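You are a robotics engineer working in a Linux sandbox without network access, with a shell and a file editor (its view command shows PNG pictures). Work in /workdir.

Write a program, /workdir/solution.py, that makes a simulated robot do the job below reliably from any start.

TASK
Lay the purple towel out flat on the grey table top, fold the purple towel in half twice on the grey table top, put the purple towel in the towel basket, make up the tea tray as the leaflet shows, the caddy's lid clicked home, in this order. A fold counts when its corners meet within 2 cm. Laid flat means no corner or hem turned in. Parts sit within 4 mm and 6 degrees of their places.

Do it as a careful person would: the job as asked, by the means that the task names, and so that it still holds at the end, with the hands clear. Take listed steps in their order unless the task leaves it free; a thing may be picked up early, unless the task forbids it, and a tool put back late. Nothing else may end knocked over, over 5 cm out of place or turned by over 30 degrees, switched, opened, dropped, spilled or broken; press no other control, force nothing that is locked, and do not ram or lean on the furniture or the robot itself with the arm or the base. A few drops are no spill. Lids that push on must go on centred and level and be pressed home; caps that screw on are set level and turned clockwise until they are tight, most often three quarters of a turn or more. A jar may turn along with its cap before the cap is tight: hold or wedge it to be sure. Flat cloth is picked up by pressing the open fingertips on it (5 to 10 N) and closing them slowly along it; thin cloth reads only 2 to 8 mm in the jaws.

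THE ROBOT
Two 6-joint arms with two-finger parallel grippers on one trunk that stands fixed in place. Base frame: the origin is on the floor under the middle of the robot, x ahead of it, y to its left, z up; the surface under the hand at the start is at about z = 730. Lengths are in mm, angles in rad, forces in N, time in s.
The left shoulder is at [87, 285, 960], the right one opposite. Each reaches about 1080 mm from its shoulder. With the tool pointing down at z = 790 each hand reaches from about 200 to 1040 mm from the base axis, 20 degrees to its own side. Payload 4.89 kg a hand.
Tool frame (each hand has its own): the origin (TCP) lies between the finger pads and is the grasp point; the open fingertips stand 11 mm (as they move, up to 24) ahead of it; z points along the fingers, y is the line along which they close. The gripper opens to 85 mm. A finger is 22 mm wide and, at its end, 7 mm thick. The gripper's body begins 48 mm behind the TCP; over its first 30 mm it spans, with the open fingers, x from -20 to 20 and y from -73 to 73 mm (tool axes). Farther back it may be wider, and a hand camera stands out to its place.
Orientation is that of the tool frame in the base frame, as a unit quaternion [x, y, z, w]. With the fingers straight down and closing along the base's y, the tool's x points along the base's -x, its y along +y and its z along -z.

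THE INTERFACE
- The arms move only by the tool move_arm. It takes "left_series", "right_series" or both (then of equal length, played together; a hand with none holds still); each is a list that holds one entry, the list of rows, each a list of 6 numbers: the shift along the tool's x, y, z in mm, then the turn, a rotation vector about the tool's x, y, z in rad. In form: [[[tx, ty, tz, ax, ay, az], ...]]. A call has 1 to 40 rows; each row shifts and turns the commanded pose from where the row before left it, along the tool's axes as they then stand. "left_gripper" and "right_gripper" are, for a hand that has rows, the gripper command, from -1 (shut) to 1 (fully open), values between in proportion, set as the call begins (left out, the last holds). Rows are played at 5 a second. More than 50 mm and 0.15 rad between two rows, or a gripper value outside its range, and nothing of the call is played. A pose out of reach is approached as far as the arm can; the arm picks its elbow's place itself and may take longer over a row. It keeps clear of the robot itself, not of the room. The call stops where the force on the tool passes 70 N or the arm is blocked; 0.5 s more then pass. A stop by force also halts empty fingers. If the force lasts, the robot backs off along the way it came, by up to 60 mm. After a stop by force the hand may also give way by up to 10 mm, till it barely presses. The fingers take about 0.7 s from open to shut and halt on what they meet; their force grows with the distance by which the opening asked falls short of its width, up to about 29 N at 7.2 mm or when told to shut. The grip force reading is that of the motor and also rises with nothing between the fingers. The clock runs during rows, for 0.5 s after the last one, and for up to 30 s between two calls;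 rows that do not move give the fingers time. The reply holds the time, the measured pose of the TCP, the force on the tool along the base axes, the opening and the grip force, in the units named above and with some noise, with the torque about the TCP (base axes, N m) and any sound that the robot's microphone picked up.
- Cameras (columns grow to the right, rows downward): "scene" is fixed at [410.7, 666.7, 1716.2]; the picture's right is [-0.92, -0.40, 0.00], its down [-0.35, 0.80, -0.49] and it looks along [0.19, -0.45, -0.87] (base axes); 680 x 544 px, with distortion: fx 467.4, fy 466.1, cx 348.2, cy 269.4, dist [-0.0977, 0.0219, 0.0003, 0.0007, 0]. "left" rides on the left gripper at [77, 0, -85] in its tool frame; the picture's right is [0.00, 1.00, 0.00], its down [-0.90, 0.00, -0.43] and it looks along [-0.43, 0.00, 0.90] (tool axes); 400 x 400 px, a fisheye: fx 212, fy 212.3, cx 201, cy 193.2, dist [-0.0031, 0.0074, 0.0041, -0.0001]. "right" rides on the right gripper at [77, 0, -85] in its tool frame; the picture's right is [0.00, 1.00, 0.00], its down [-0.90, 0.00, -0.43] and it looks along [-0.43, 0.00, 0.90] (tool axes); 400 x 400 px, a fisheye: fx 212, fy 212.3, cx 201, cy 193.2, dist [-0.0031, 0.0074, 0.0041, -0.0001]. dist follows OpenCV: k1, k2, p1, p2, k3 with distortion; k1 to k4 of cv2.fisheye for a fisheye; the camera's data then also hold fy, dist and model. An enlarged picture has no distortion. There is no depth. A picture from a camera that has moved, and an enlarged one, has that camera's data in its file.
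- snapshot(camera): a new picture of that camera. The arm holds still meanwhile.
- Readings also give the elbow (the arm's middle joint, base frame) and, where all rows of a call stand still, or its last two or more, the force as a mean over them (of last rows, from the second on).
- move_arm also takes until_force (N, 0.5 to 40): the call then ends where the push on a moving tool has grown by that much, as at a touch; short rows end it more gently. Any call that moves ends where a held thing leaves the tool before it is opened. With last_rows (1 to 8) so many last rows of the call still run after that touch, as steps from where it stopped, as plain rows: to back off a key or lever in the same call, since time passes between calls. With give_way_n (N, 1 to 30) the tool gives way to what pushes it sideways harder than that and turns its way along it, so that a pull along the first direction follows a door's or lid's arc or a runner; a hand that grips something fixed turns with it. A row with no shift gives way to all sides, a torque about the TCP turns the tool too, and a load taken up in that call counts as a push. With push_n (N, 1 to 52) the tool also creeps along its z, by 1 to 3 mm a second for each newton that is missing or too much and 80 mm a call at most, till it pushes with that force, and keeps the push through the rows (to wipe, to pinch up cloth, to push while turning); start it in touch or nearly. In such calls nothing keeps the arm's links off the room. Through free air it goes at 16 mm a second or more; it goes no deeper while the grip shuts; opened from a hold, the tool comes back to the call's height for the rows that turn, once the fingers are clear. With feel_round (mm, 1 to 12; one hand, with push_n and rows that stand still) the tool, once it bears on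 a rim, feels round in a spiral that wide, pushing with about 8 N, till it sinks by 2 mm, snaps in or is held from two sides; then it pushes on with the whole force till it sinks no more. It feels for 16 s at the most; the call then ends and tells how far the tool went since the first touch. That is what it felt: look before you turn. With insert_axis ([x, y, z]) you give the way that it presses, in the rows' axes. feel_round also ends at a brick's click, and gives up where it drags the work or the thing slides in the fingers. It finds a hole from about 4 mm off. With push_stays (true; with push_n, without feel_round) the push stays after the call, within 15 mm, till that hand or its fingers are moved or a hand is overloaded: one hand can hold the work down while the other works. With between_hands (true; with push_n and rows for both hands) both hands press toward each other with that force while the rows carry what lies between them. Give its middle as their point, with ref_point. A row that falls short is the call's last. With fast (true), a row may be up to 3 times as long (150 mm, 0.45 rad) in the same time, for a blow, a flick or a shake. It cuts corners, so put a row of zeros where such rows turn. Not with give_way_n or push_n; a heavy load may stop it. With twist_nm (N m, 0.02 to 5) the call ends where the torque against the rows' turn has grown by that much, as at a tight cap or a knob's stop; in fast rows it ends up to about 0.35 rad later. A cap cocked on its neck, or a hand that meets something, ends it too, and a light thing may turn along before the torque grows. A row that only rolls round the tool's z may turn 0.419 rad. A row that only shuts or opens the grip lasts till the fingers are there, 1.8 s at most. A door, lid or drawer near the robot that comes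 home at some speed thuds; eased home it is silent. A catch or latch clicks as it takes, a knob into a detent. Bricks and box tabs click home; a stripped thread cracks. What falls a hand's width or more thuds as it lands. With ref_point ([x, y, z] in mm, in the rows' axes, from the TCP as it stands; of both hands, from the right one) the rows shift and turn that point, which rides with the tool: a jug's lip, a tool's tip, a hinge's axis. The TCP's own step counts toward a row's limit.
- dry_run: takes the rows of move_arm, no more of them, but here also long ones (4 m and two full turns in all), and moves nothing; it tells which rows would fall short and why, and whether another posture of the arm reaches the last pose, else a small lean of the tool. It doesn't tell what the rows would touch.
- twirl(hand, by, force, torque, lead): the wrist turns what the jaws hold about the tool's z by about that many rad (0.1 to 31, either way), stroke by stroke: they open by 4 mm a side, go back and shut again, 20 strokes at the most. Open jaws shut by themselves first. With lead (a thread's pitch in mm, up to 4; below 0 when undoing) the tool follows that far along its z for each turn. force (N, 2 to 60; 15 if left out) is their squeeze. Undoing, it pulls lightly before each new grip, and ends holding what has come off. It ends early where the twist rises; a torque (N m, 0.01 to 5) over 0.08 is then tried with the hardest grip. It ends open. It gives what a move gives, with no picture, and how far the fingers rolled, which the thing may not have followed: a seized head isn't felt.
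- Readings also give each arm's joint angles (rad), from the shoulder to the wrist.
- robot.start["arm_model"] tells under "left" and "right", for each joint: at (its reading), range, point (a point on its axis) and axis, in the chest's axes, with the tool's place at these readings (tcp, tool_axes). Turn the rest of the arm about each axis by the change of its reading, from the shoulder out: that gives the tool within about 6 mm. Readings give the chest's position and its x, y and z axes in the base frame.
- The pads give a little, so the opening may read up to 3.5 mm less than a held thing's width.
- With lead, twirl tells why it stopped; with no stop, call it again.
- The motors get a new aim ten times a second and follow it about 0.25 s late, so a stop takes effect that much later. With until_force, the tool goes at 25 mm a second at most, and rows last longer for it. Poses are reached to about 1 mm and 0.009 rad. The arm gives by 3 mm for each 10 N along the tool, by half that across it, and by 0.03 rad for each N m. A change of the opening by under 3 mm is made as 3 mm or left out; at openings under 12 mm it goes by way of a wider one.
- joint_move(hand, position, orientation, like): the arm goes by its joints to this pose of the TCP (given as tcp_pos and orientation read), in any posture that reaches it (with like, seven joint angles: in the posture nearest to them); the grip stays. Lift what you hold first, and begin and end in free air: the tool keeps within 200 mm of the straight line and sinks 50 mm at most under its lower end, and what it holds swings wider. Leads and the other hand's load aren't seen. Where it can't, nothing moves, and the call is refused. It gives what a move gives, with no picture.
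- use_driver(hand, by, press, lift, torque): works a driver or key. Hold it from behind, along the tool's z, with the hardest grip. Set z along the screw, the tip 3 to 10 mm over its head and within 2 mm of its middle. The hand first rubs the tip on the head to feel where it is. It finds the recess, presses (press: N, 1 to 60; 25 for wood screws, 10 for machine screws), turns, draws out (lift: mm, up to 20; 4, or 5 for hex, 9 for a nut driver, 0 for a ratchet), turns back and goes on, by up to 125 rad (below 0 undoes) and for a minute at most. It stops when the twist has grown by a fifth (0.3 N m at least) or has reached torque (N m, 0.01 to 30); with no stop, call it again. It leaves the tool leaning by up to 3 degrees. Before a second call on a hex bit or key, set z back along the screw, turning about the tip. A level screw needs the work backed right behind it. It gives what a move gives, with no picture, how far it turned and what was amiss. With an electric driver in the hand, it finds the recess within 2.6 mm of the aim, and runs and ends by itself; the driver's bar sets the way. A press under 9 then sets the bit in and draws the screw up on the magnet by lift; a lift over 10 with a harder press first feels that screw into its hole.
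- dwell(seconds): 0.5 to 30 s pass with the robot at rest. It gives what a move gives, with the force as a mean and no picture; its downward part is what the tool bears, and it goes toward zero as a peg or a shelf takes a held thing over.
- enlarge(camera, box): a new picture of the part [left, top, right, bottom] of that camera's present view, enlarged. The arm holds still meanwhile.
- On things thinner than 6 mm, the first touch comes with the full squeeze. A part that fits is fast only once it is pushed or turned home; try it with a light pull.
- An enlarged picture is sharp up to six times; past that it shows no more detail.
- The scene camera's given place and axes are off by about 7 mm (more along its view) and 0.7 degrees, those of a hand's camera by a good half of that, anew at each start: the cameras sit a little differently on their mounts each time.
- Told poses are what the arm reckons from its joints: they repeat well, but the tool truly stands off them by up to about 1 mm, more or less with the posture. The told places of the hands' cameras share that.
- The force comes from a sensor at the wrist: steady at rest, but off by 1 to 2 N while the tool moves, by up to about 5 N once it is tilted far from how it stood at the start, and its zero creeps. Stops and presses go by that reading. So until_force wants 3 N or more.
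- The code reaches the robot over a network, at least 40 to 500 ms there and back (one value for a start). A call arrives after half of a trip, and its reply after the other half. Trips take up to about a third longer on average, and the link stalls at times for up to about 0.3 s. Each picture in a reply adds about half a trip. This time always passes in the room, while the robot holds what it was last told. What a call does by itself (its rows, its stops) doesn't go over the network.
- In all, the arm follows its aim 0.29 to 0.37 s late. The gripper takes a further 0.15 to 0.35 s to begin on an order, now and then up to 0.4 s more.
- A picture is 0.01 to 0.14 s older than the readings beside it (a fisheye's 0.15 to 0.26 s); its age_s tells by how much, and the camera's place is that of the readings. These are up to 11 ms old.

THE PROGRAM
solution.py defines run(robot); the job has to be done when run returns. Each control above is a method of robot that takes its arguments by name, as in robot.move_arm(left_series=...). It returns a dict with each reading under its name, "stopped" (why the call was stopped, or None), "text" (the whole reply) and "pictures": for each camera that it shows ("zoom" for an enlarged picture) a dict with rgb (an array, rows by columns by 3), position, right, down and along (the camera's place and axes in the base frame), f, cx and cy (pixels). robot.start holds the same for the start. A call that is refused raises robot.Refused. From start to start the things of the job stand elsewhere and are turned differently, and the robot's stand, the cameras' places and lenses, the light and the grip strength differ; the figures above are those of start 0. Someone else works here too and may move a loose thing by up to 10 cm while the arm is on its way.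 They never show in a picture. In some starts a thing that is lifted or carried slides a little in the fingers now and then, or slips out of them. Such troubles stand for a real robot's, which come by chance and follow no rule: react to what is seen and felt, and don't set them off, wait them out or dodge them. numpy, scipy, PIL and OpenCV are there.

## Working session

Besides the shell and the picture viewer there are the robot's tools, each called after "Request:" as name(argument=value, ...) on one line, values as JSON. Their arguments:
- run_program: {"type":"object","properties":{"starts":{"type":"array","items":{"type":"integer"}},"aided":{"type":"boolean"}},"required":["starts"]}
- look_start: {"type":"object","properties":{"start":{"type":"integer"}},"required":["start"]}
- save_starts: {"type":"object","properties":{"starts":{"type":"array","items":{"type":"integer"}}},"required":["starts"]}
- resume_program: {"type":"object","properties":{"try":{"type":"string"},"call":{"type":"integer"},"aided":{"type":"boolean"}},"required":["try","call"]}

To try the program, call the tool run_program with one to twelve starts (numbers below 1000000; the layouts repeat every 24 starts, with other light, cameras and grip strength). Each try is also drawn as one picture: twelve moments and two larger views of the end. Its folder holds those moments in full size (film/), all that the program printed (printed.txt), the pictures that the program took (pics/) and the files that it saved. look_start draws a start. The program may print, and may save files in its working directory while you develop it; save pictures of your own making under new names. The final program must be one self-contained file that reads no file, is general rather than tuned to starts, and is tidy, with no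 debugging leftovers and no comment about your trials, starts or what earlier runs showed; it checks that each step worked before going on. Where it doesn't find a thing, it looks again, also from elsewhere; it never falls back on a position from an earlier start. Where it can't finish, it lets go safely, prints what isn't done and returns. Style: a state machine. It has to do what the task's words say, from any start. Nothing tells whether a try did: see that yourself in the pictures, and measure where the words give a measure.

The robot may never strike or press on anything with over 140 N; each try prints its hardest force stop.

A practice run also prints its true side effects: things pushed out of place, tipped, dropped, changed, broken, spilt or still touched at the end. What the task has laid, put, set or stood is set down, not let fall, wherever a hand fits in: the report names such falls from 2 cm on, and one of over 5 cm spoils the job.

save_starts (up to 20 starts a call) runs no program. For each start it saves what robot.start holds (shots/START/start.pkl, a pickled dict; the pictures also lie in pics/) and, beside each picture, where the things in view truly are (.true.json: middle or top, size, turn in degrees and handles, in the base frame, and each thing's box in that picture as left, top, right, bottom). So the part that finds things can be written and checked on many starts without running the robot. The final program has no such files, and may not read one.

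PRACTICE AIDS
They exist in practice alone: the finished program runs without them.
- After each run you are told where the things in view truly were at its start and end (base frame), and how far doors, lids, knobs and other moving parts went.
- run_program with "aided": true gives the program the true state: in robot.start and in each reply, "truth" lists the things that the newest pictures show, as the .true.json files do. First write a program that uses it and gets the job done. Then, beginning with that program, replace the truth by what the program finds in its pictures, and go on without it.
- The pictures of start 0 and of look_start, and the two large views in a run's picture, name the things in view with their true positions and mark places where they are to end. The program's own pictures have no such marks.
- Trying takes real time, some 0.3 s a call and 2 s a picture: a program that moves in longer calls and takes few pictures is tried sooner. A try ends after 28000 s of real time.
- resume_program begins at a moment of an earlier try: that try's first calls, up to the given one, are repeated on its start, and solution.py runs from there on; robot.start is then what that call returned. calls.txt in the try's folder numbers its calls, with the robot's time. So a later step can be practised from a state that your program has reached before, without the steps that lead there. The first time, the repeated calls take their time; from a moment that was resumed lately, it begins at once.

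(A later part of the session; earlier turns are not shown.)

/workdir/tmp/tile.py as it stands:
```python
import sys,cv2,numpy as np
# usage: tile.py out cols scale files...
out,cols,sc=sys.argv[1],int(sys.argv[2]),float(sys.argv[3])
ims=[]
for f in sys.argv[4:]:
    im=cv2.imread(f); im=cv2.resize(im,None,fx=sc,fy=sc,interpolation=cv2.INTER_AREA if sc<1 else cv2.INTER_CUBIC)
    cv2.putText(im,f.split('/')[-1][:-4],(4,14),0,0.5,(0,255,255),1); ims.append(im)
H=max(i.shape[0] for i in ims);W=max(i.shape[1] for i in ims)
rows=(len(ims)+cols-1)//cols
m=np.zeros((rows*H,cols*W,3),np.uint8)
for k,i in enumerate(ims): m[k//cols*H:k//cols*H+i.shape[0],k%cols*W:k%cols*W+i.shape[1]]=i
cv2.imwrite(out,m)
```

View /workdir/tmp/a.png

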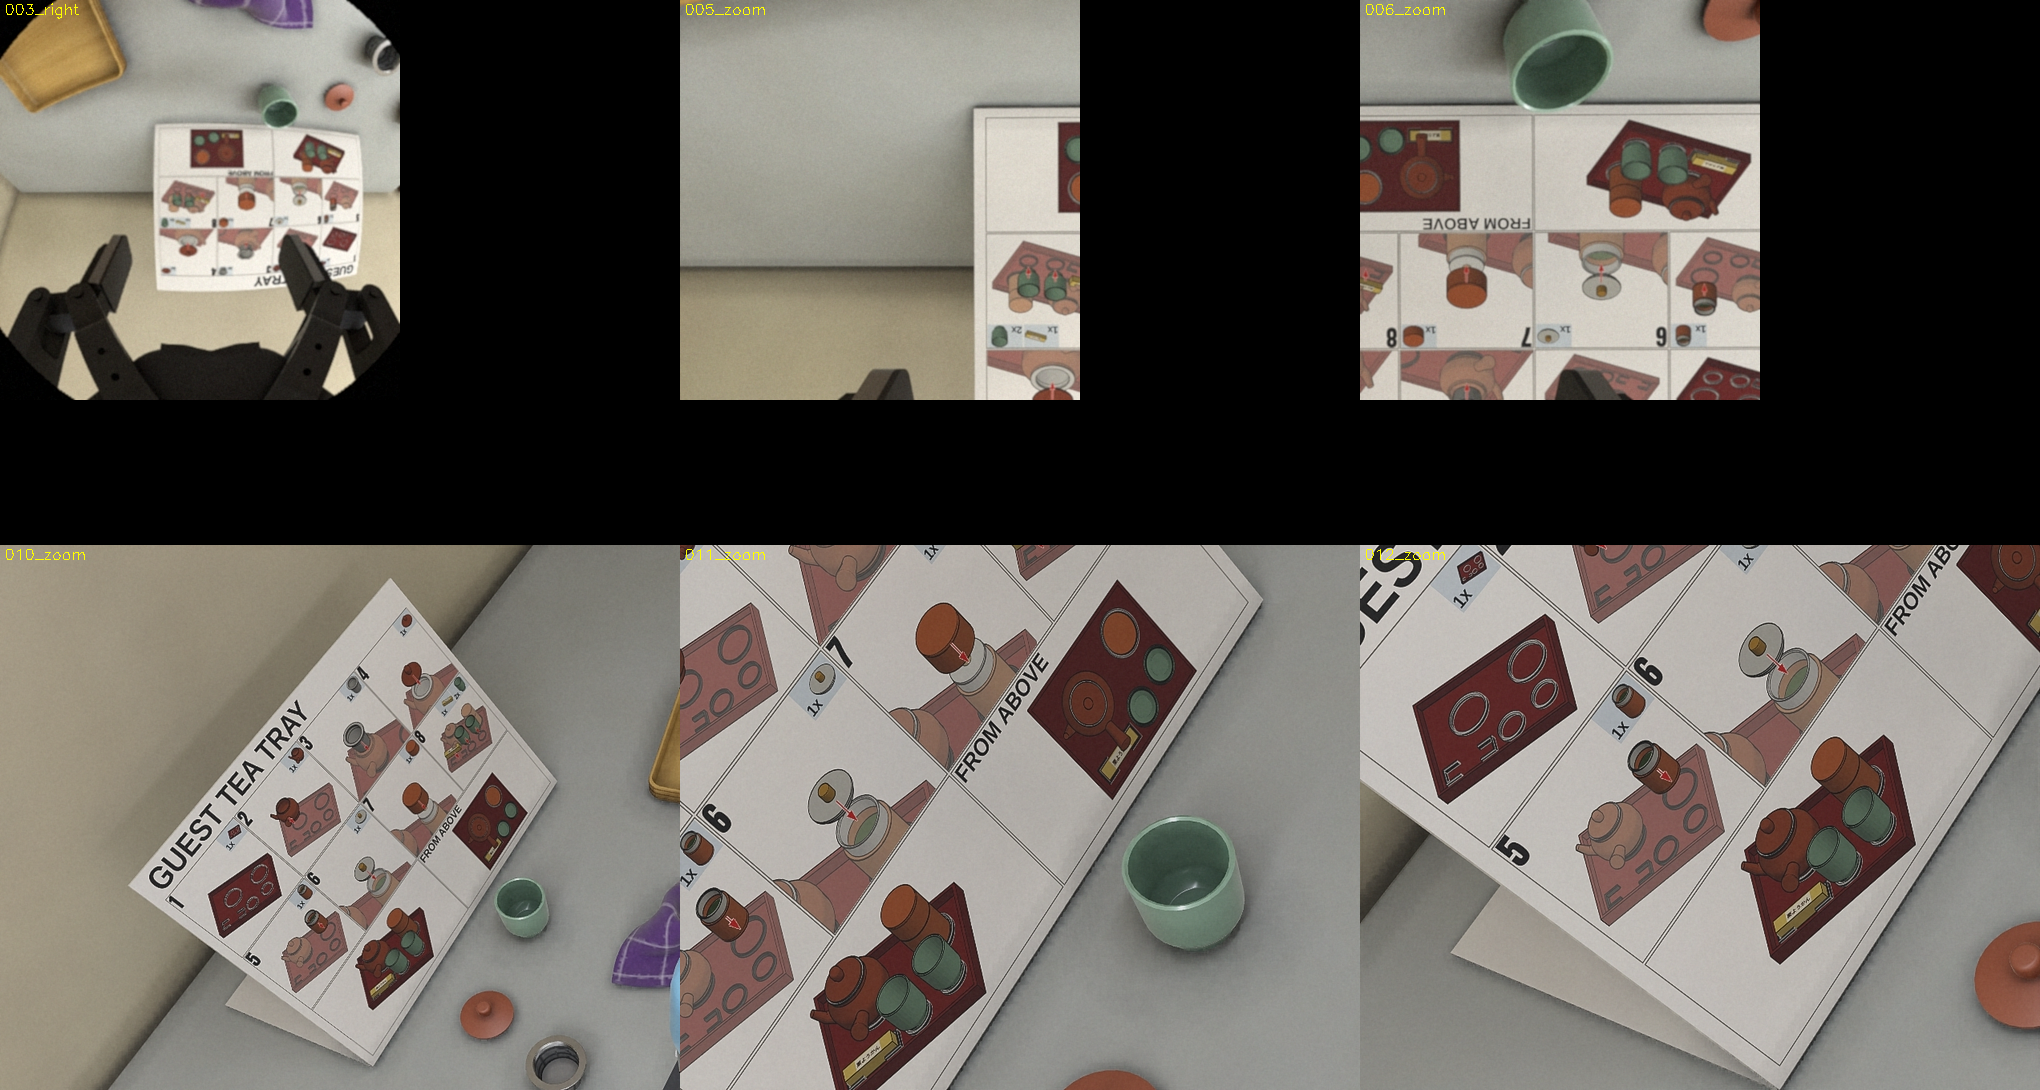

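```bash
mkdir -p /workdir/src /workdir/exp; cd /workdir; cat > exp/base.py <<'E'
import numpy as np, time, cv2, pickle, json
from scipy.spatial.transform import Rotation as Rot

DOWN = np.array([[-1.,0,0],[0,1,0],[0,0,-1]])
def Rz(a): return Rot.from_rotvec([0,0,a]).as_matrix()
def Ry(a): return Rot.from_rotvec([0,a,0]).as_matrix()
def Rx(a): return Rot.from_rotvec([a,0,0]).as_matrix()
def tool(yaw=0,lean=0,roll=0): return Rz(np.radians(yaw))@Ry(-np.radians(lean))@Rx(np.radians(roll))@DOWN
def camrot(p): return np.array([p['right'],p['down'],p['along']]).T
def project(p,X):
    c=(np.asarray(X,float)-p['position'])@camrot(p)
    x,y,z=c[...,0],c[...,1],c[...,2]
    m=p.get('model')
    if m=='fisheye':
        r=np.hypot(x,y)+1e-9; t=np.arctan2(r,z); k=p['dist']
        s=t*(1+k[0]*t**2+k[1]*t**4+k[2]*t**6+k[3]*t**8)/r
        u,v=x*s,y*s
    else:
        u,v=x/z,y/z
        if m:
            k=p['dist']; r2=u*u+v*v; g=1+k[0]*r2+k[1]*r2*r2+k[4]*r2**3
            u,v=u*g+2*k[2]*u*v+k[3]*(r2+2*u*u),v*g+k[2]*(r2+2*v*v)+2*k[3]*u*v
    return np.stack([p['f']*u+p['cx'],p.get('fy',p['f'])*v+p['cy']],-1)

class B:
    def __init__(s,robot):
        s.r=robot; s.last=robot.start; s.truth={}
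        s.pose={h:s.meas(h) for h in ('left','right')}
        s.note(robot.start); s.n=0
    def meas(s,h): return np.array(s.last[h+'_tcp_pos']), Rot.from_quat(s.last[h+'_orientation']).as_matrix()
    def note(s,r):
        for t in r.get('truth',[]) or []:
            k=t['name']
            s.truth[k]=t
    def rows(s,h,p,R,n):
        p0,R0=s.pose[h]; rv=Rot.from_matrix(R0.T@R).as_rotvec(); rows=[]
        for i in range(n):
            Ri=R0@Rot.from_rotvec(rv*i/n).as_matrix()
            rows.append([float(v) for v in list(Ri.T@(p-p0)/n)+list(rv/n)])
        s.pose[h]=(p,R)
        return rows
    def path(s,paths,step=45,grip=None,hold=0,quiet=False,**kw):
        """paths: hand -> list of (p,R)"""
        ser={h:[] for h in paths}
        for i in range(len(next(iter(paths.values())))):
            n=1; T={}
            for h in paths:
                p,R=paths[h][i]; p0,R0=s.pose[h]
                p=p0 if p is None else np.array(p,float); R=R0 if R is None else R
                T[h]=(p,R)
                n=max(n,int(np.ceil(np.linalg.norm(p-p0)/step)),int(np.ceil(Rot.from_matrix(R0.T@R).magnitude()/0.14)))
            for h in paths: ser[h]+=s.rows(h,*T[h],n)
        for h in paths: ser[h]+=[[0]*6]*hold
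        N=len(next(iter(ser.values())))
        for a in range(0,N,40):
            k={h+'_series':[ser[h][a:a+40]] for h in paths}
            if grip is not None:
                for h in paths: k[h+'_gripper']=float(grip/42.5-1)
            t=time.time()
            r=s.r.move_arm(**k,**kw); s.last=r; s.note(r)
            if not quiet:
              for h in paths:
                print(f"[{r['clock']} {time.time()-t:.1f}s] {h} aim {np.round(s.pose[h][0],1)} at {r[h+'_tcp_pos']} F {r[h+'_contact_force']} w {r[h+'_grip_width']} gf {r[h+'_grip_force']} stop {r['stopped']}",[l for l in r['text'].split('\n') if not l.startswith(('left','right','chest','clock'))])
            if r['stopped'] or 'push_n' in kw:
                for h in paths: s.pose[h]=s.meas(h)
                break
        return r
    def go(s,h,p=None,R=None,**kw): return s.path({h:[(p,R)]},**kw)
    def snap(s,c):
        r=s.r.snapshot(camera=c); s.note(r); return r['pictures'][c]
    def zoom(s,c,box):
        r=s.r.enlarge(camera=c,box=[int(v) for v in box]); s.note(r); return r['pictures']['zoom']
    def zoom_at(s,c,pic,X,rad):
        X=np.array(X,float); u=project(pic,X); w=max(30,rad/np.linalg.norm(X-pic['position'])*pic['f'])
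        H,W=pic['rgb'].shape[:2]
        return s.zoom(c,[max(0,u[0]-w),max(0,u[1]-w),min(W,u[0]+w),min(H,u[1]+w)])
    def cam_to(s,h,C,R,**kw):
        return s.go(h,np.array(C,float)-R@np.array([77,0,-85.]),R,**kw)
E
cat > exp/e1.py <<'E'
def run(robot):
    b=B(robot)
    import os; print(os.getcwd(), os.listdir('.'), os.path.exists('/workdir/exp'))
    b.go('left',[500,500,1000],DOWN)
    b.go('right',[850,90,980],tool(0,35),hold=2)
    p=b.snap('right')
    for X,rad in (([1000,20,770],55),([1000,200,770],60)):
        b.zoom_at('right',p,X,rad)
    b.go('right',[550,-200,1000],DOWN)
    T={t['name']+str(i):t for i,t in enumerate(robot.start['truth'])}
    for k,t in T.items():
        if 'centre' not in t: continue
        c=np.array(t['centre']); h='left' if c[1]>150 else 'right'
        if h=='left' and b.pose['right'][0][1]>-150: b.go('right',[550,-250,1000],DOWN)
        if h=='right' and b.pose['left'][0][1]<450: b.go('left',[550,500,1000],DOWN)
        size=max(t.get('size',[300])[:2])
        H=980 if size<150 else 1100
        b.cam_to(h,[c[0],c[1],H],tool(0,-10 if c[0]<800 else 0),hold=2)
        p=b.snap(h); b.zoom_at(h,p,c,size*0.65)
        print(k,c)
        if size<150:
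            b.cam_to(h,[c[0]-190,c[1],930],tool(0,10),hold=2)
            p=b.snap(h); b.zoom_at(h,p,c,size*0.75)
E
cat exp/base.py exp/e1.py > solution.py
```

```text
(no output)
```

Request:
run_program(starts=[0], aided=true)

```text
start 0: the program ran to its end; ended at 74 s after 72 calls; force stops 0; side effects: none; picture: runs/004_start0/film.png
truly, at the start (base frame, mm): purple towel middle [640.0, 118.0, 750.0], its own corners [[547.0, 155.0, 733.0], [594.0, 54.0, 733.0], [617.0, -7.0, 737.0], [751.0, 234.0, 737.0]], 33% lying open; grey table top top [808.0, 120.0, 730.0], turned -90.0 degrees; chaki basket top [744.0, -138.0, 734.0], turned -80.0 degrees; lacquer tea tray middle [549.0, 460.0, 740.0], turned -88.0 degrees; clay teapot middle [832.0, 549.0, 762.0], turned -153.0 degrees; tea strainer middle [750.0, 355.0, 749.0], turned 81.0 degrees; clay teapot lid middle [857.0, 325.0, 744.0], turned 142.0 degrees; copper caddy middle [562.0, -104.0, 762.0], turned 134.0 degrees; inner caddy lid middle [529.0, -214.0, 739.0], turned -130.0 degrees; celadon cup middle [875.0, 202.0, 758.0], turned 117.0 degrees; celadon cup middle [608.0, 270.0, 758.0], turned -65.0 degrees; wrapped sweet middle [497.0, 12.0, 738.0], turned -25.0 degrees; outer caddy lid middle [499.0, -420.0, 745.0], turned -76.0 degrees; towel basket middle [744.0, -138.0, 744.0], turned -80.0 degrees
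truly, at the end (base frame, mm): purple towel middle [640.0, 118.0, 750.0], its own corners [[547.0, 155.0, 733.0], [594.0, 54.0, 733.0], [617.0, -7.0, 737.0], [751.0, 234.0, 737.0]], 33% lying open; grey table top top [808.0, 120.0, 730.0], turned -90.0 degrees; chaki basket top [744.0, -138.0, 734.0], turned -80.0 degrees; lacquer tea tray middle [549.0, 460.0, 740.0], turned -88.0 degrees; clay teapot middle [832.0, 549.0, 762.0], turned -153.0 degrees; tea strainer middle [750.0, 355.0, 749.0], turned 81.0 degrees; clay teapot lid middle [857.0, 325.0, 744.0], turned 142.0 degrees; copper caddy middle [562.0, -104.0, 762.0], turned 134.0 degrees; inner caddy lid middle [529.0, -214.0, 739.0], turned -130.0 degrees; celadon cup middle [875.0, 202.0, 758.0], turned 117.0 degrees; celadon cup middle [608.0, 270.0, 758.0], turned -65.0 degrees; wrapped sweet middle [497.0, 12.0, 738.0], turned -25.0 degrees; outer caddy lid middle [499.0, -420.0, 745.0], turned -76.0 degrees; towel basket middle [744.0, -138.0, 744.0], turned -80.0 degrees
2] w 85.2 gf 0.0 stop None []
[24.1 1.4s] left aim [811.1 355.  882.9] at [810.7, 355.1, 883.1] F [-0.3, -0.5, 0.1] w 85.2 gf 0.1 stop None []
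tea strainer5 [750. 355. 749.]
[26.5 1.2s] left aim [650.6 355.  859.7] at [650.0, 354.9, 860.0] F [0.2, -0.1, 0.1] w 85.2 gf 0.0 stop None []
[29.5 1.5s] left aim [934. 325. 895.] at [933.9, 325.7, 895.3] F [0.3, -0.1, 0.0] w 85.2 gf 0.1 stop None []
clay teapot lid6 [857. 325. 744.]
[32.0 1.2s] left aim [757.6 325.  859.7] at [757.5, 325.6, 860.2] F [0.2, 0.3, 0.1] w 85.2 gf 0.2 stop None []
[34.7 1.2s] left aim [ 550.  500. 1000.] at [549.1, 499.5, 999.8] F [0.4, 0.5, -0.2] w 85.2 gf 0.0 stop None []
[36.9 1.6s] right aim [ 623.1 -104.   882.9] at [623.0, -103.6, 882.2] F [0.1, -0.5, 0.2] w 85.2 gf 0.1 stop None []
copper caddy7 [ 562. -104.  762.]
[39.4 1.1s] right aim [ 462.6 -104.   859.7] at [462.6, -103.1, 859.6] F [0.0, -0.4, -0.1] w 85.2 gf 0.1 stop None []
[41.8 1.4s] right aim [ 590.1 -214.   882.9] at [590.0, -213.8, 882.7] F [0.3, -0.3, -0.2] w 85.2 gf 0.0 stop None []
inner caddy lid8 [ 529. -214.  739.]
[44.2 1.1s] right aim [ 429.6 -214.   859.7] at [429.3, -213.3, 859.3] F [-0.1, 0.0, 0.0] w 85.2 gf 0.2 stop None []
[48.2 2.2s] left aim [952. 202. 895.] at [943.1, 209.0, 896.5] F [-0.2, -0.4, -0.2] w 85.2 gf 0.0 stop None []
celadon cup9 [875. 202. 758.]
[51.1 1.4s] left aim [775.6 202.  859.7] at [766.2, 209.0, 861.2] F [0.3, 0.3, 0.1] w 85.2 gf 0.1 stop None []
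[53.3 1.0s] left aim [669.1 270.  882.9] at [660.0, 276.6, 884.1] F [0.1, -0.3, -0.6] w 85.2 gf 0.0 stop None []
celadon cup10 [608. 270. 758.]
[55.8 1.1s] left aim [508.6 270.  859.7] at [499.3, 277.0, 860.4] F [0.0, 0.5, 0.3] w 85.2 gf 0.0 stop None []
[58.4 1.2s] left aim [ 550.  500. 1000.] at [539.9, 507.1, 1000.7] F [0.0, 0.2, -0.4] w 85.2 gf 0.0 stop None []
[60.9 1.6s] right aim [558.1  12.  882.9] at [557.8, 12.7, 882.9] F [0.2, -0.8, 0.2] w 85.2 gf 0.0 stop None []
wrapped sweet11 [497.  12. 738.]
[63.3 1.1s] right aim [397.6  12.  859.7] at [397.5, 12.8, 859.1] F [-0.1, -0.4, -0.3] w 85.2 gf 0.1 stop None []
[67.1 1.8s] right aim [ 560.1 -420.   882.9] at [559.8, -420.1, 882.4] F [-0.3, -0.4, 0.2] w 85.2 gf 0.1 stop None []
outer caddy lid12 [ 499. -420.  745.]
[69.6 1.1s] right aim [ 399.6 -420.   859.7] at [399.3, -419.0, 858.8] F [-0.2, -0.4, -0.2] w 85.2 gf 0.1 stop None []
[73.6 1.9s] right aim [ 805.1 -138.  1002.9] at [804.6, -137.3, 1002.1] F [0.2, -0.6, 0.1] w 85.2 gf 0.0 stop None []
towel basket13 [ 744. -138.  744.]
```

```bash
cd /workdir; head -3 runs/004_start0/printed.txt; P=runs/004_start0/pics; ls $P/*zoom.png | wc -l; python3 tmp/tile.py tmp/a.png 5 1 $(ls $P/*zoom.png | head -15);  python3 tmp/tile.py tmp/b.png 5 1 $(ls $P/*zoom.png | tail -n +16)
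```

```text
/workdir/runs/004_start0 ['.link', 'solution.py', 'printed.txt', 'pics'] True
[1.4 0.9s] left aim [ 500.  500. 1000.] at [499.2, 500.3, 1000.2] F [0.3, 0.0, 0.2] w 85.2 gf 0.0 stop None []
[4.3 1.5s] right aim [850.  90. 980.] at [849.7, 90.6, 980.2] F [-0.3, 0.2, -1.6] w 85.2 gf 0.1 stop None []
23
```

View /workdir/tmp/a.png

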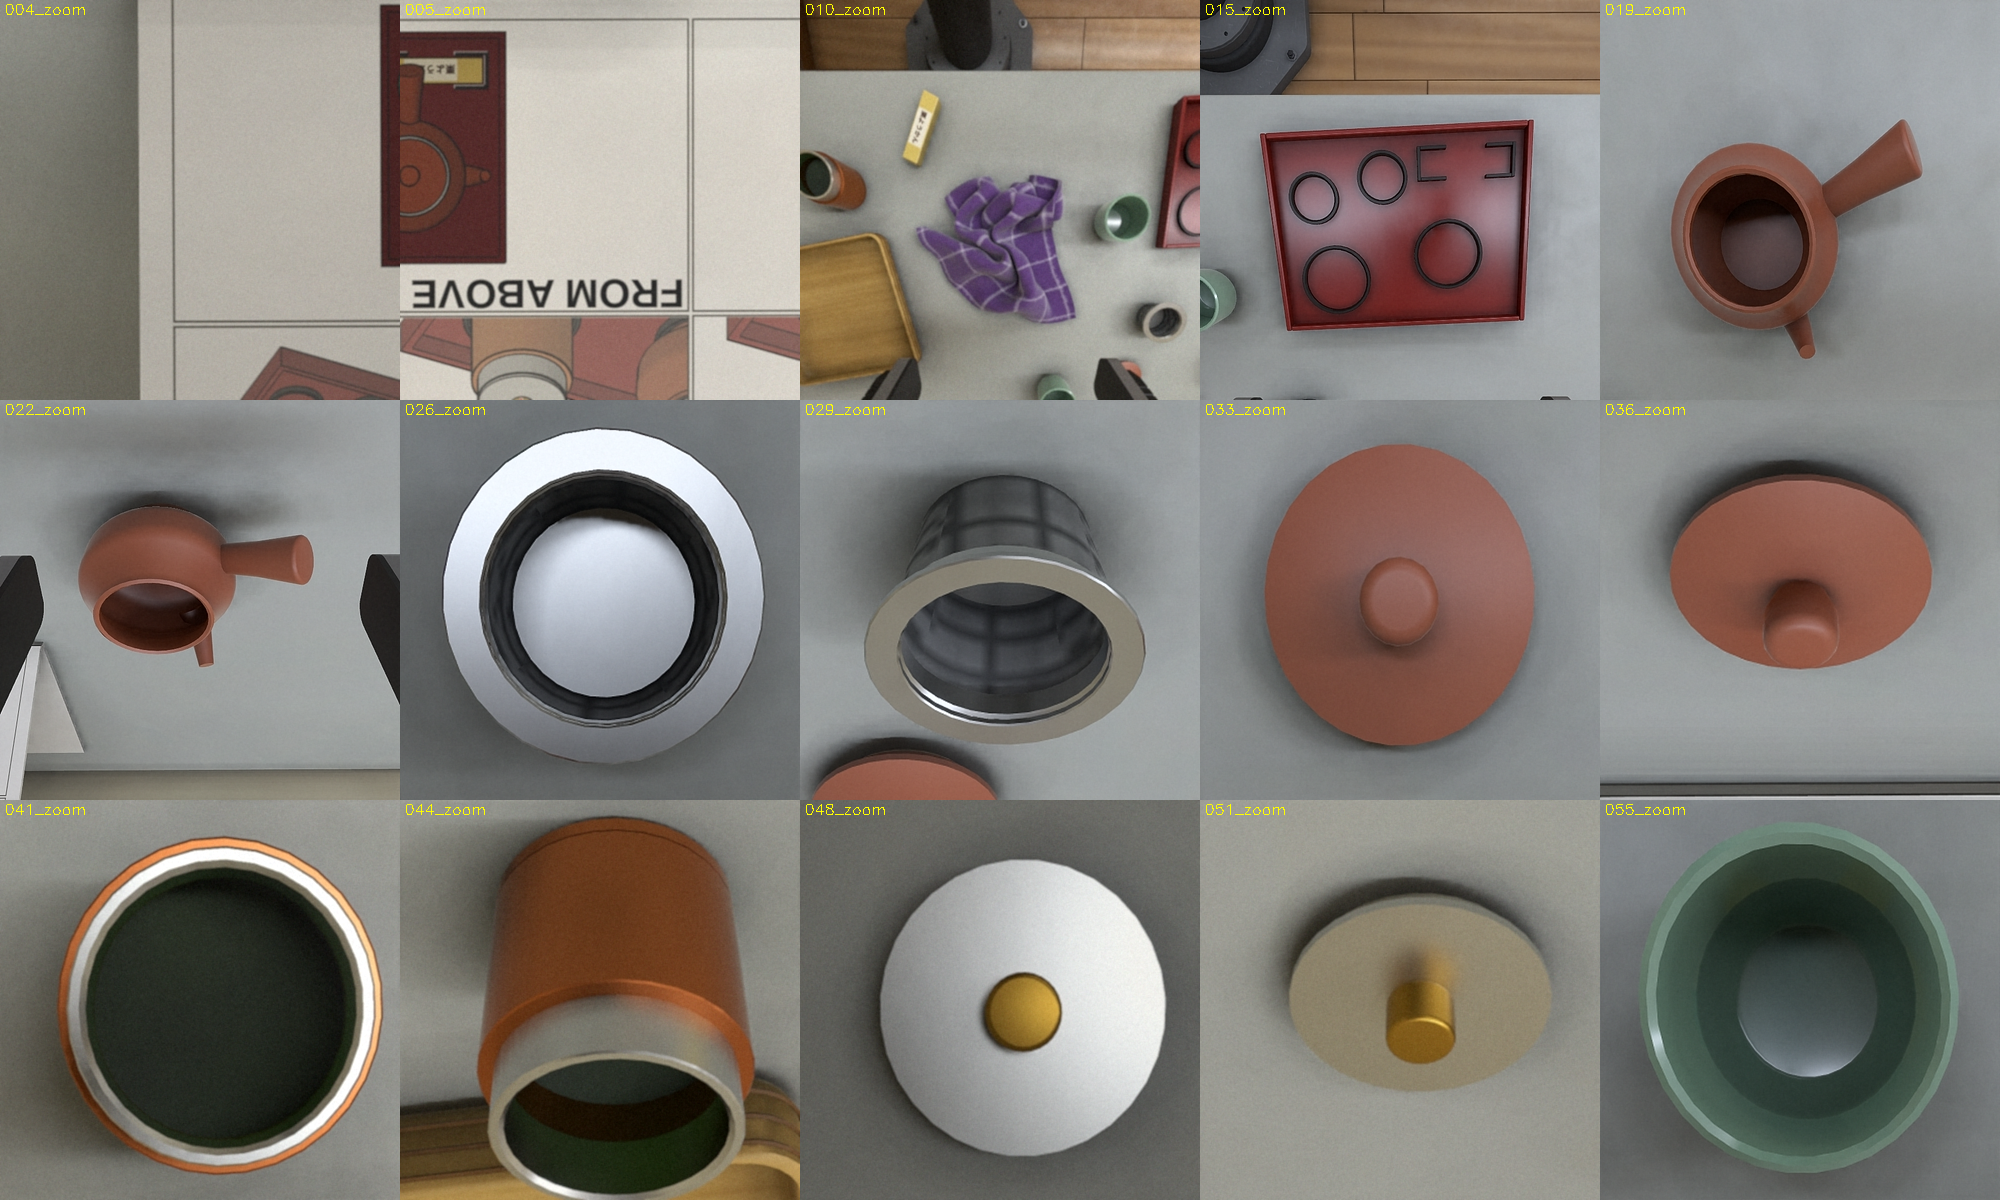

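View /workdir/tmp/b.png

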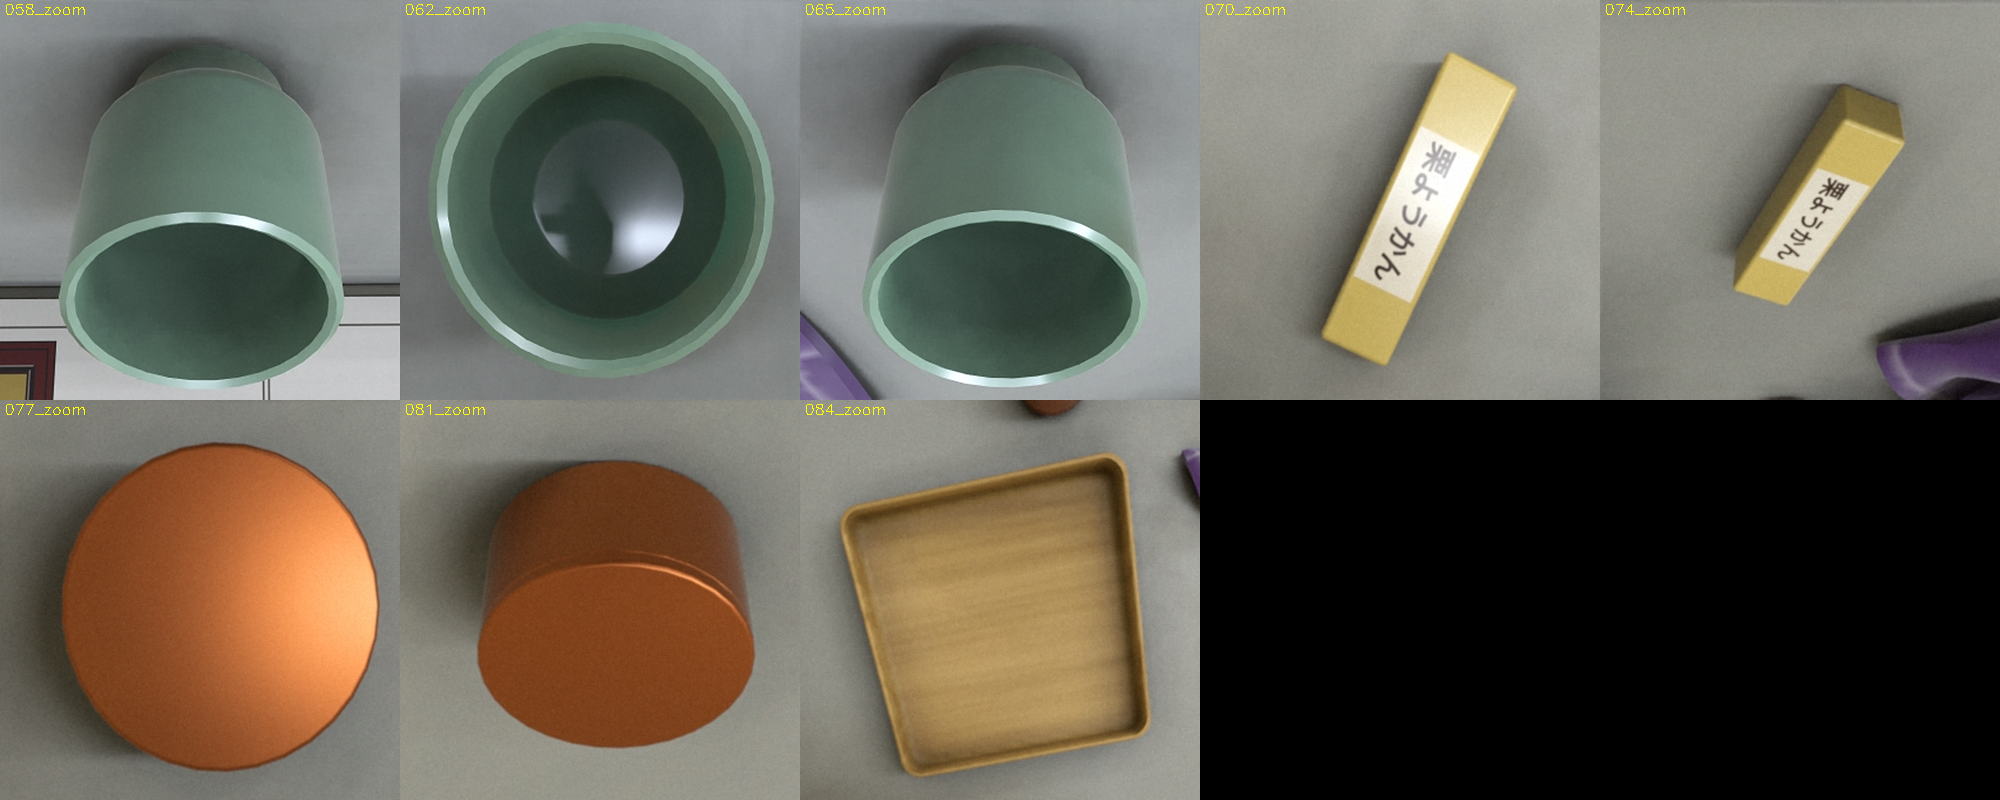

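```bash
cd /workdir; cat >> exp/base.py <<'E'

def ortho(p,x0,x1,y0,y1,z,res=1.0):
    """top view: image up = +x, image left = +y"""
    xs=np.arange(x1,x0,-res); ys=np.arange(y1,y0,-res)
    X,Y=np.meshgrid(xs,ys,indexing='ij')
    u=project(p,np.stack([X,Y,np.full_like(X,z)],-1)).astype(np.float32)
    return cv2.remap(p['rgb'],u[...,0],u[...,1],cv2.INTER_LINEAR)
def save(name,im): cv2.imwrite(name,im[...,::-1])
E
python3 - <<'E'
s=open('/workdir/exp/base.py').read()
s=s.replace("""            if r['stopped'] or 'push_n' in kw:""","""            if a+40>=N and not (r['stopped'] or 'push_n' in kw):
                for h in paths:
                    if np.linalg.norm(s.meas(h)[0]-s.pose[h][0])>4 and np.linalg.norm(r[h+'_contact_force'])<5:
                        print('SHORT',h); s.pose[h]=s.meas(h)
            if r['stopped'] or 'push_n' in kw:""")
open('/workdir/exp/base.py','w').write(s)
E
cat > exp/e2.py <<'E'
def run(robot):
    b=B(robot)
    t=b.truth['purple towel']; c=np.array(t['centre'])
    b.go('right',[550,c[1]-400,1000],DOWN)
    b.cam_to('left',[c[0],c[1],1080],tool(0,-15),hold=2)
    p=b.snap('left'); z=b.zoom_at('left',p,c,160)
    im=ortho(z,c[0]-160,c[0]+160,c[1]-160,c[1]+160,738,0.5)
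    for k in t['own_corners']: cv2.circle(im,(int((c[1]+160-k[1])*2),int((c[0]+160-k[0])*2)),5,(255,255,0),1)
    save('towel.png',im)
    for k in t['own_corners']: b.zoom_at('left',p,k,50)
E
cat exp/base.py exp/e2.py > solution.py
```

```text
(no output)
```

Request:
run_program(starts=[12,1,21,10,11,7], aided=true)

```text
start 12: the program ran to its end; ended at 5 s after 8 calls; force stops 0; side effects: none; picture: runs/005_start12/film.png
truly, at the start (base frame, mm): purple towel middle [625.0, 20.0, 750.0], its own corners [[524.0, 44.0, 734.0], [593.0, -53.0, 733.0], [632.0, -109.0, 737.0], [709.0, 156.0, 739.0]], 34% lying open; grey table top top [858.0, -30.0, 730.0], turned -90.0 degrees; chaki basket top [779.0, -388.0, 734.0], turned -93.0 degrees; lacquer tea tray middle [600.0, 270.0, 740.0], turned -94.0 degrees; clay teapot middle [902.0, 382.0, 762.0], turned -170.0 degrees; tea strainer middle [782.0, 182.0, 749.0], turned 176.0 degrees; clay teapot lid middle [903.0, 159.0, 744.0], turned -88.0 degrees; copper caddy middle [553.0, -242.0, 762.0], turned -40.0 degrees; inner caddy lid middle [604.0, -373.0, 739.0], turned -38.0 degrees; celadon cup middle [856.0, 14.0, 758.0], turned 114.0 degrees; celadon cup middle [901.0, -127.0, 758.0], turned 179.0 degrees; wrapped sweet middle [758.0, -218.0, 738.0], turned -4.0 degrees; outer caddy lid middle [585.0, -529.0, 745.0], turned 78.0 degrees; towel basket middle [779.0, -388.0, 744.0], turned -93.0 degrees
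truly, at the end (base frame, mm): purple towel middle [625.0, 20.0, 750.0], its own corners [[524.0, 44.0, 734.0], [593.0, -53.0, 733.0], [632.0, -109.0, 737.0], [709.0, 156.0, 739.0]], 34% lying open; grey table top top [858.0, -30.0, 730.0], turned -90.0 degrees; chaki basket top [779.0, -388.0, 734.0], turned -93.0 degrees; lacquer tea tray middle [600.0, 270.0, 740.0], turned -94.0 degrees; clay teapot middle [902.0, 382.0, 762.0], turned -170.0 degrees; tea strainer middle [782.0, 182.0, 749.0], turned 176.0 degrees; clay teapot lid middle [903.0, 159.0, 744.0], turned -88.0 degrees; copper caddy middle [553.0, -242.0, 762.0], turned -40.0 degrees; inner caddy lid middle [604.0, -373.0, 739.0], turned -38.0 degrees; celadon cup middle [856.0, 14.0, 758.0], turned 114.0 degrees; celadon cup middle [901.0, -127.0, 758.0], turned 179.0 degrees; wrapped sweet middle [758.0, -218.0, 738.0], turned -4.0 degrees; outer caddy lid middle [585.0, -529.0, 745.0], turned 78.0 degrees; towel basket middle [779.0, -388.0, 744.0], turned -93.0 degrees
[1.7 1.0s] right aim [ 550. -380. 1000.] at [550.1, -380.1, 1000.6] F [0.4, 0.5, 0.4] w 85.2 gf 0.1 stop None []
[4.1 1.5s] left aim [677.4  20.  978. ] at [677.0, 19.9, 977.5] F [0.7, 0.5, -0.4] w 85.2 gf 0.1 stop None []

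start 1: the program ran to its end; ended at 9 s after 8 calls; force stops 0; side effects: none; picture: runs/005_start1/film.png
truly, at the start (base frame, mm): purple towel middle [680.0, -80.0, 749.0], its own corners [[588.0, -34.0, 733.0], [633.0, -139.0, 733.0], [658.0, -202.0, 738.0], [801.0, 30.0, 738.0]], 34% lying open; grey table top top [858.0, -80.0, 730.0], turned -90.0 degrees; chaki basket top [764.0, -460.0, 734.0], turned -91.0 degrees; lacquer tea tray middle [635.0, 355.0, 740.0], turned -172.0 degrees; clay teapot middle [926.0, 285.0, 762.0], turned 130.0 degrees; tea strainer middle [738.0, 75.0, 749.0], turned -173.0 degrees; clay teapot lid middle [863.0, 0.0, 744.0], turned 35.0 degrees; copper caddy middle [607.0, -211.0, 762.0], turned 167.0 degrees; inner caddy lid middle [725.0, -278.0, 739.0], turned -132.0 degrees; celadon cup middle [649.0, 92.0, 758.0], turned -55.0 degrees; celadon cup middle [551.0, -82.0, 758.0], turned 67.0 degrees; wrapped sweet middle [816.0, -175.0, 738.0], turned -12.0 degrees; outer caddy lid middle [561.0, -444.0, 745.0], turned -115.0 degrees; towel basket middle [764.0, -460.0, 744.0], turned -91.0 degrees
truly, at the end (base frame, mm): purple towel middle [680.0, -80.0, 749.0], its own corners [[588.0, -34.0, 733.0], [633.0, -139.0, 733.0], [658.0, -202.0, 738.0], [801.0, 30.0, 738.0]], 34% lying open; grey table top top [858.0, -80.0, 730.0], turned -90.0 degrees; chaki basket top [764.0, -460.0, 734.0], turned -91.0 degrees; lacquer tea tray middle [635.0, 355.0, 740.0], turned -172.0 degrees; clay teapot middle [926.0, 285.0, 762.0], turned 130.0 degrees; tea strainer middle [738.0, 75.0, 749.0], turned -173.0 degrees; clay teapot lid middle [863.0, 0.0, 744.0], turned 35.0 degrees; copper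 caddy middle [607.0, -211.0, 762.0], turned 167.0 degrees; inner caddy lid middle [725.0, -278.0, 739.0], turned -132.0 degrees; celadon cup middle [649.0, 92.0, 758.0], turned -55.0 degrees; celadon cup middle [551.0, -82.0, 758.0], turned 67.0 degrees; wrapped sweet middle [816.0, -175.0, 738.0], turned -12.0 degrees; outer caddy lid middle [561.0, -444.0, 745.0], turned -115.0 degrees; towel basket middle [764.0, -460.0, 744.0], turned -91.0 degrees; leaflet middle [1067.0, -100.0, 863.0], turned -92.0 degrees
[2.1 1.3s] right aim [ 550. -480. 1000.] at [550.0, -480.1, 999.3] F [-0.8, 0.6, 0.2] w 85.2 gf 0.1 stop None []
[5.0 1.7s] left aim [732.4 -80.  978. ] at [729.8, -68.3, 977.8] F [0.2, 0.1, -0.1] w 85.2 gf 0.1 stop None []
SHORT left

start 21: the program ran to its end; ended at 8 s after 8 calls; force stops 0; side effects: none; picture: runs/005_start21/film.png
truly, at the start (base frame, mm): purple towel middle [676.0, 28.0, 748.0], its own corners [[593.0, 69.0, 733.0], [619.0, -22.0, 733.0], [629.0, -77.0, 735.0], [806.0, 113.0, 737.0]], 35% lying open; grey table top top [858.0, 20.0, 730.0], turned -90.0 degrees; chaki basket top [829.0, -357.0, 734.0], turned 19.0 degrees; lacquer tea tray middle [683.0, 387.0, 740.0], turned 84.0 degrees; clay teapot middle [873.0, 443.0, 762.0], turned 14.0 degrees; tea strainer middle [930.0, 99.0, 749.0], turned 135.0 degrees; clay teapot lid middle [830.0, 187.0, 744.0], turned -67.0 degrees; copper caddy middle [546.0, 11.0, 762.0], turned 92.0 degrees; inner caddy lid middle [575.0, -184.0, 739.0], turned -60.0 degrees; celadon cup middle [921.0, -136.0, 758.0], turned -60.0 degrees; celadon cup middle [607.0, 136.0, 758.0], turned 16.0 degrees; wrapped sweet middle [702.0, -166.0, 738.0], turned -95.0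 degrees; outer caddy lid middle [635.0, -451.0, 745.0], turned 146.0 degrees; towel basket middle [829.0, -357.0, 744.0], turned 19.0 degrees
truly, at the end (base frame, mm): purple towel middle [676.0, 28.0, 748.0], its own corners [[593.0, 69.0, 733.0], [619.0, -22.0, 733.0], [629.0, -77.0, 735.0], [806.0, 113.0, 737.0]], 35% lying open; grey table top top [858.0, 20.0, 730.0], turned -90.0 degrees; chaki basket top [829.0, -357.0, 734.0], turned 19.0 degrees; lacquer tea tray middle [683.0, 387.0, 740.0], turned 84.0 degrees; clay teapot middle [873.0, 443.0, 762.0], turned 14.0 degrees; tea strainer middle [930.0, 99.0, 749.0], turned 135.0 degrees; clay teapot lid middle [830.0, 187.0, 744.0], turned -67.0 degrees; copper caddy middle [546.0, 11.0, 762.0], turned 92.0 degrees; inner caddy lid middle [575.0, -184.0, 739.0], turned -60.0 degrees; celadon cup middle [921.0, -136.0, 758.0], turned -60.0 degrees; celadon cup middle [607.0, 136.0, 758.0], turned 16.0 degrees; wrapped sweet middle [702.0, -166.0, 738.0], turned -95.0 degrees; outer caddy lid middle [635.0, -451.0, 745.0], turned 146.0 degrees; towel basket middle [829.0, -357.0, 744.0], turned 19.0 degrees; leaflet middle [1110.0, 74.0, 863.0], turned -86.0 degrees
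[1.8 1.3s] right aim [ 550. -372. 1000.] at [549.8, -371.6, 1000.1] F [0.2, 0.3, -0.1] w 85.2 gf 0.0 stop None []
[4.8 1.9s] left aim [728.4  28.  978. ] at [728.1, 28.2, 978.1] F [-0.6, 0.5, -0.3] w 85.2 gf 0.0 stop None []

start 10: the program ran to its end; ended at 5 s after 8 calls; force stops 0; side effects: none; picture: runs/005_start10/film.png
truly, at the start (base frame, mm): purple towel middle [700.0, 85.0, 750.0], its own corners [[597.0, 112.0, 735.0], [659.0, 17.0, 733.0], [686.0, -35.0, 733.0], [796.0, 216.0, 739.0]], 34% lying open; grey table top top [908.0, 20.0, 730.0], turned -90.0 degrees; chaki basket top [827.0, -322.0, 734.0], turned -135.0 degrees; lacquer tea tray middle [652.0, 333.0, 740.0], turned -91.0 degrees; clay teapot middle [860.0, 522.0, 762.0], turned -168.0 degrees; tea strainer middle [808.0, 301.0, 749.0], turned 18.0 degrees; clay teapot lid middle [920.0, 47.0, 744.0], turned -90.0 degrees; copper caddy middle [594.0, -56.0, 762.0], turned 38.0 degrees; inner caddy lid middle [624.0, -241.0, 739.0], turned 102.0 degrees; celadon cup middle [904.0, 247.0, 758.0], turned 77.0 degrees; celadon cup middle [897.0, -60.0, 758.0], turned -66.0 degrees; wrapped sweet middle [990.0, -39.0, 738.0], turned 91.0 degrees; outer caddy lid middle [629.0, -426.0, 745.0], turned -175.0 degrees; towel basket middle [827.0, -322.0, 744.0], turned -135.0 degrees
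truly, at the end (base frame, mm): purple towel middle [700.0, 85.0, 750.0], its own corners [[597.0, 112.0, 735.0], [659.0, 17.0, 733.0], [686.0, -35.0, 733.0], [796.0, 216.0, 739.0]], 34% lying open; grey table top top [908.0, 20.0, 730.0], turned -90.0 degrees; chaki basket top [827.0, -322.0, 734.0], turned -135.0 degrees; lacquer tea tray middle [652.0, 333.0, 740.0], turned -91.0 degrees; clay teapot middle [860.0, 522.0, 762.0], turned -168.0 degrees; tea strainer middle [808.0, 301.0, 749.0], turned 18.0 degrees; clay teapot lid middle [920.0, 47.0, 744.0], turned -90.0 degrees; copper caddy middle [594.0, -56.0, 762.0], turned 38.0 degrees; inner caddy lid middle [624.0, -241.0, 739.0], turned 102.0 degrees; celadon cup middle [904.0, 247.0, 758.0], turned 77.0 degrees; celadon cup middle [897.0, -60.0, 758.0], turned -66.0 degrees; wrapped sweet middle [990.0, -39.0, 738.0], turned 91.0 degrees; outer caddy lid middle [629.0, -426.0, 745.0], turned -175.0 degrees; towel basket middle [827.0, -322.0, 744.0], turned -135.0 degrees; leaflet middle [1157.0, -8.0, 863.0], turned -89.0 degrees
[1.3 1.3s] right aim [ 550. -315. 1000.] at [550.0, -314.8, 1000.2] F [-0.6, 0.2, -0.6] w 85.3 gf 0.1 stop None []
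[4.0 1.7s] left aim [752.4  85.  978. ] at [751.8, 85.0, 978.0] F [-0.4, 0.5, 0.2] w 85.3 gf 0.1 stop None []

start 11: the program ran to its end; ended at 7 s after 8 calls; force stops 0; side effects: none; picture: runs/005_start11/film.png
truly, at the start (base frame, mm): purple towel middle [677.0, 103.0, 750.0], its own corners [[583.0, 157.0, 736.0], [628.0, 45.0, 733.0], [638.0, -5.0, 734.0], [813.0, 189.0, 740.0]], 30% lying open; grey table top top [858.0, 70.0, 730.0], turned -90.0 degrees; chaki basket top [852.0, -290.0, 734.0], turned 67.0 degrees; lacquer tea tray middle [592.0, 385.0, 740.0], turned -86.0 degrees; clay teapot middle [872.0, 538.0, 762.0], turned -57.0 degrees; tea strainer middle [766.0, 276.0, 749.0], turned 154.0 degrees; clay teapot lid middle [1007.0, 343.0, 744.0], turned -160.0 degrees; copper caddy middle [626.0, -244.0, 762.0], turned -100.0 degrees; inner caddy lid middle [547.0, -65.0, 739.0], turned 173.0 degrees; celadon cup middle [880.0, 266.0, 758.0], turned 133.0 degrees; celadon cup middle [956.0, -73.0, 758.0], turned -175.0 degrees; wrapped sweet middle [712.0, -97.0, 738.0], turned 135.0 degrees; outer caddy lid middle [644.0, -391.0, 745.0], turned 56.0 degrees; towel basket middle [852.0, -290.0, 744.0], turned 67.0 degrees
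truly, at the end (base frame, mm): purple towel middle [677.0, 103.0, 750.0], its own corners [[583.0, 157.0, 736.0], [628.0, 45.0, 733.0], [638.0, -5.0, 734.0], [813.0, 189.0, 740.0]], 30% lying open; grey table top top [858.0, 70.0, 730.0], turned -90.0 degrees; chaki basket top [852.0, -290.0, 734.0], turned 67.0 degrees; lacquer tea tray middle [592.0, 385.0, 740.0], turned -86.0 degrees; clay teapot middle [872.0, 538.0, 762.0], turned -57.0 degrees; tea strainer middle [766.0, 276.0, 749.0], turned 154.0 degrees; clay teapot lid middle [1007.0, 343.0, 744.0], turned -160.0 degrees; copper caddy middle [626.0, -244.0, 762.0], turned -100.0 degrees; inner caddy lid middle [547.0, -65.0, 739.0], turned 173.0 degrees; celadon cup middle [880.0, 266.0, 758.0], turned 133.0 degrees; celadon cup middle [956.0, -73.0, 758.0], turned -175.0 degrees; wrapped sweet middle [712.0, -97.0, 738.0], turned 135.0 degrees; outer caddy lid middle [644.0, -391.0, 745.0], turned 56.0 degrees; towel basket middle [852.0, -290.0, 744.0], turned 67.0 degrees; leaflet middle [1115.0, 59.0, 863.0], turned -92.0 degrees
[1.6 1.3s] right aim [ 550. -297. 1000.] at [549.6, -297.0, 1000.7] F [-0.4, 0.6, 0.0] w 85.1 gf 0.1 stop None []
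[4.0 1.3s] left aim [729.4 103.  978. ] at [729.5, 102.7, 978.0] F [-0.5, 0.8, 0.7] w 85.1 gf 0.1 stop None []

start 7: the program ran to its end; ended at 6 s after 8 calls; force stops 0; side effects: none; picture: runs/005_start7/film.png
truly, at the start (base frame, mm): purple towel middle [725.0, -16.0, 751.0], its own corners [[630.0, 29.0, 735.0], [676.0, -78.0, 733.0], [692.0, -132.0, 733.0], [847.0, 85.0, 738.0]], 35% lying open; grey table top top [908.0, -80.0, 730.0], turned -90.0 degrees; chaki basket top [898.0, -437.0, 734.0], turned -94.0 degrees; lacquer tea tray middle [657.0, 296.0, 740.0], turned -93.0 degrees; clay teapot middle [991.0, 361.0, 762.0], turned -144.0 degrees; tea strainer middle [844.0, 234.0, 749.0], turned -160.0 degrees; clay teapot lid middle [922.0, -6.0, 744.0], turned 21.0 degrees; copper caddy middle [690.0, -417.0, 762.0], turned -128.0 degrees; inner caddy lid middle [719.0, -273.0, 739.0], turned 11.0 degrees; celadon cup middle [960.0, -103.0, 758.0], turned 55.0 degrees; celadon cup middle [804.0, 102.0, 758.0], turned 168.0 degrees; wrapped sweet middle [846.0, -214.0, 738.0], turned 0.0 degrees; outer caddy lid middle [683.0, -626.0, 745.0], turned -118.0 degrees; towel basket middle [898.0, -437.0, 744.0], turned -94.0 degrees
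truly, at the end (base frame, mm): purple towel middle [725.0, -16.0, 751.0], its own corners [[630.0, 29.0, 735.0], [676.0, -78.0, 733.0], [692.0, -132.0, 733.0], [847.0, 85.0, 738.0]], 35% lying open; grey table top top [908.0, -80.0, 730.0], turned -90.0 degrees; chaki basket top [898.0, -437.0, 734.0], turned -94.0 degrees; lacquer tea tray middle [657.0, 296.0, 740.0], turned -93.0 degrees; clay teapot middle [991.0, 361.0, 762.0], turned -144.0 degrees; tea strainer middle [844.0, 234.0, 749.0], turned -160.0 degrees; clay teapot lid middle [922.0, -6.0, 744.0], turned 21.0 degrees; copper caddy middle [690.0, -417.0, 762.0], turned -128.0 degrees; inner caddy lid middle [719.0, -273.0, 739.0], turned 11.0 degrees; celadon cup middle [960.0, -103.0, 758.0], turned 55.0 degrees; celadon cup middle [804.0, 102.0, 758.0], turned 168.0 degrees; wrapped sweet middle [846.0, -214.0, 738.0], turned 0.0 degrees; outer caddy lid middle [683.0, -626.0, 745.0], turned -118.0 degrees; leaflet middle [1151.0, -108.0, 863.0], turned -95.0 degrees; towel basket middle [898.0, -437.0, 744.0], turned -94.0 degrees
[1.4 1.0s] right aim [ 550. -416. 1000.] at [550.2, -416.5, 999.7] F [0.6, 0.4, -0.4] w 85.1 gf 0.2 stop None []
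[3.9 1.8s] left aim [777.4 -16.  978. ] at [765.5, -7.0, 979.3] F [0.2, 0.6, 0.3] w 85.1 gf 0.0 stop None []
SHORT left
```

```bash
cd /workdir; python3 tmp/tile.py tmp/a.png 3 1 runs/005_start*/towel.png
```

```text
(no output)
```

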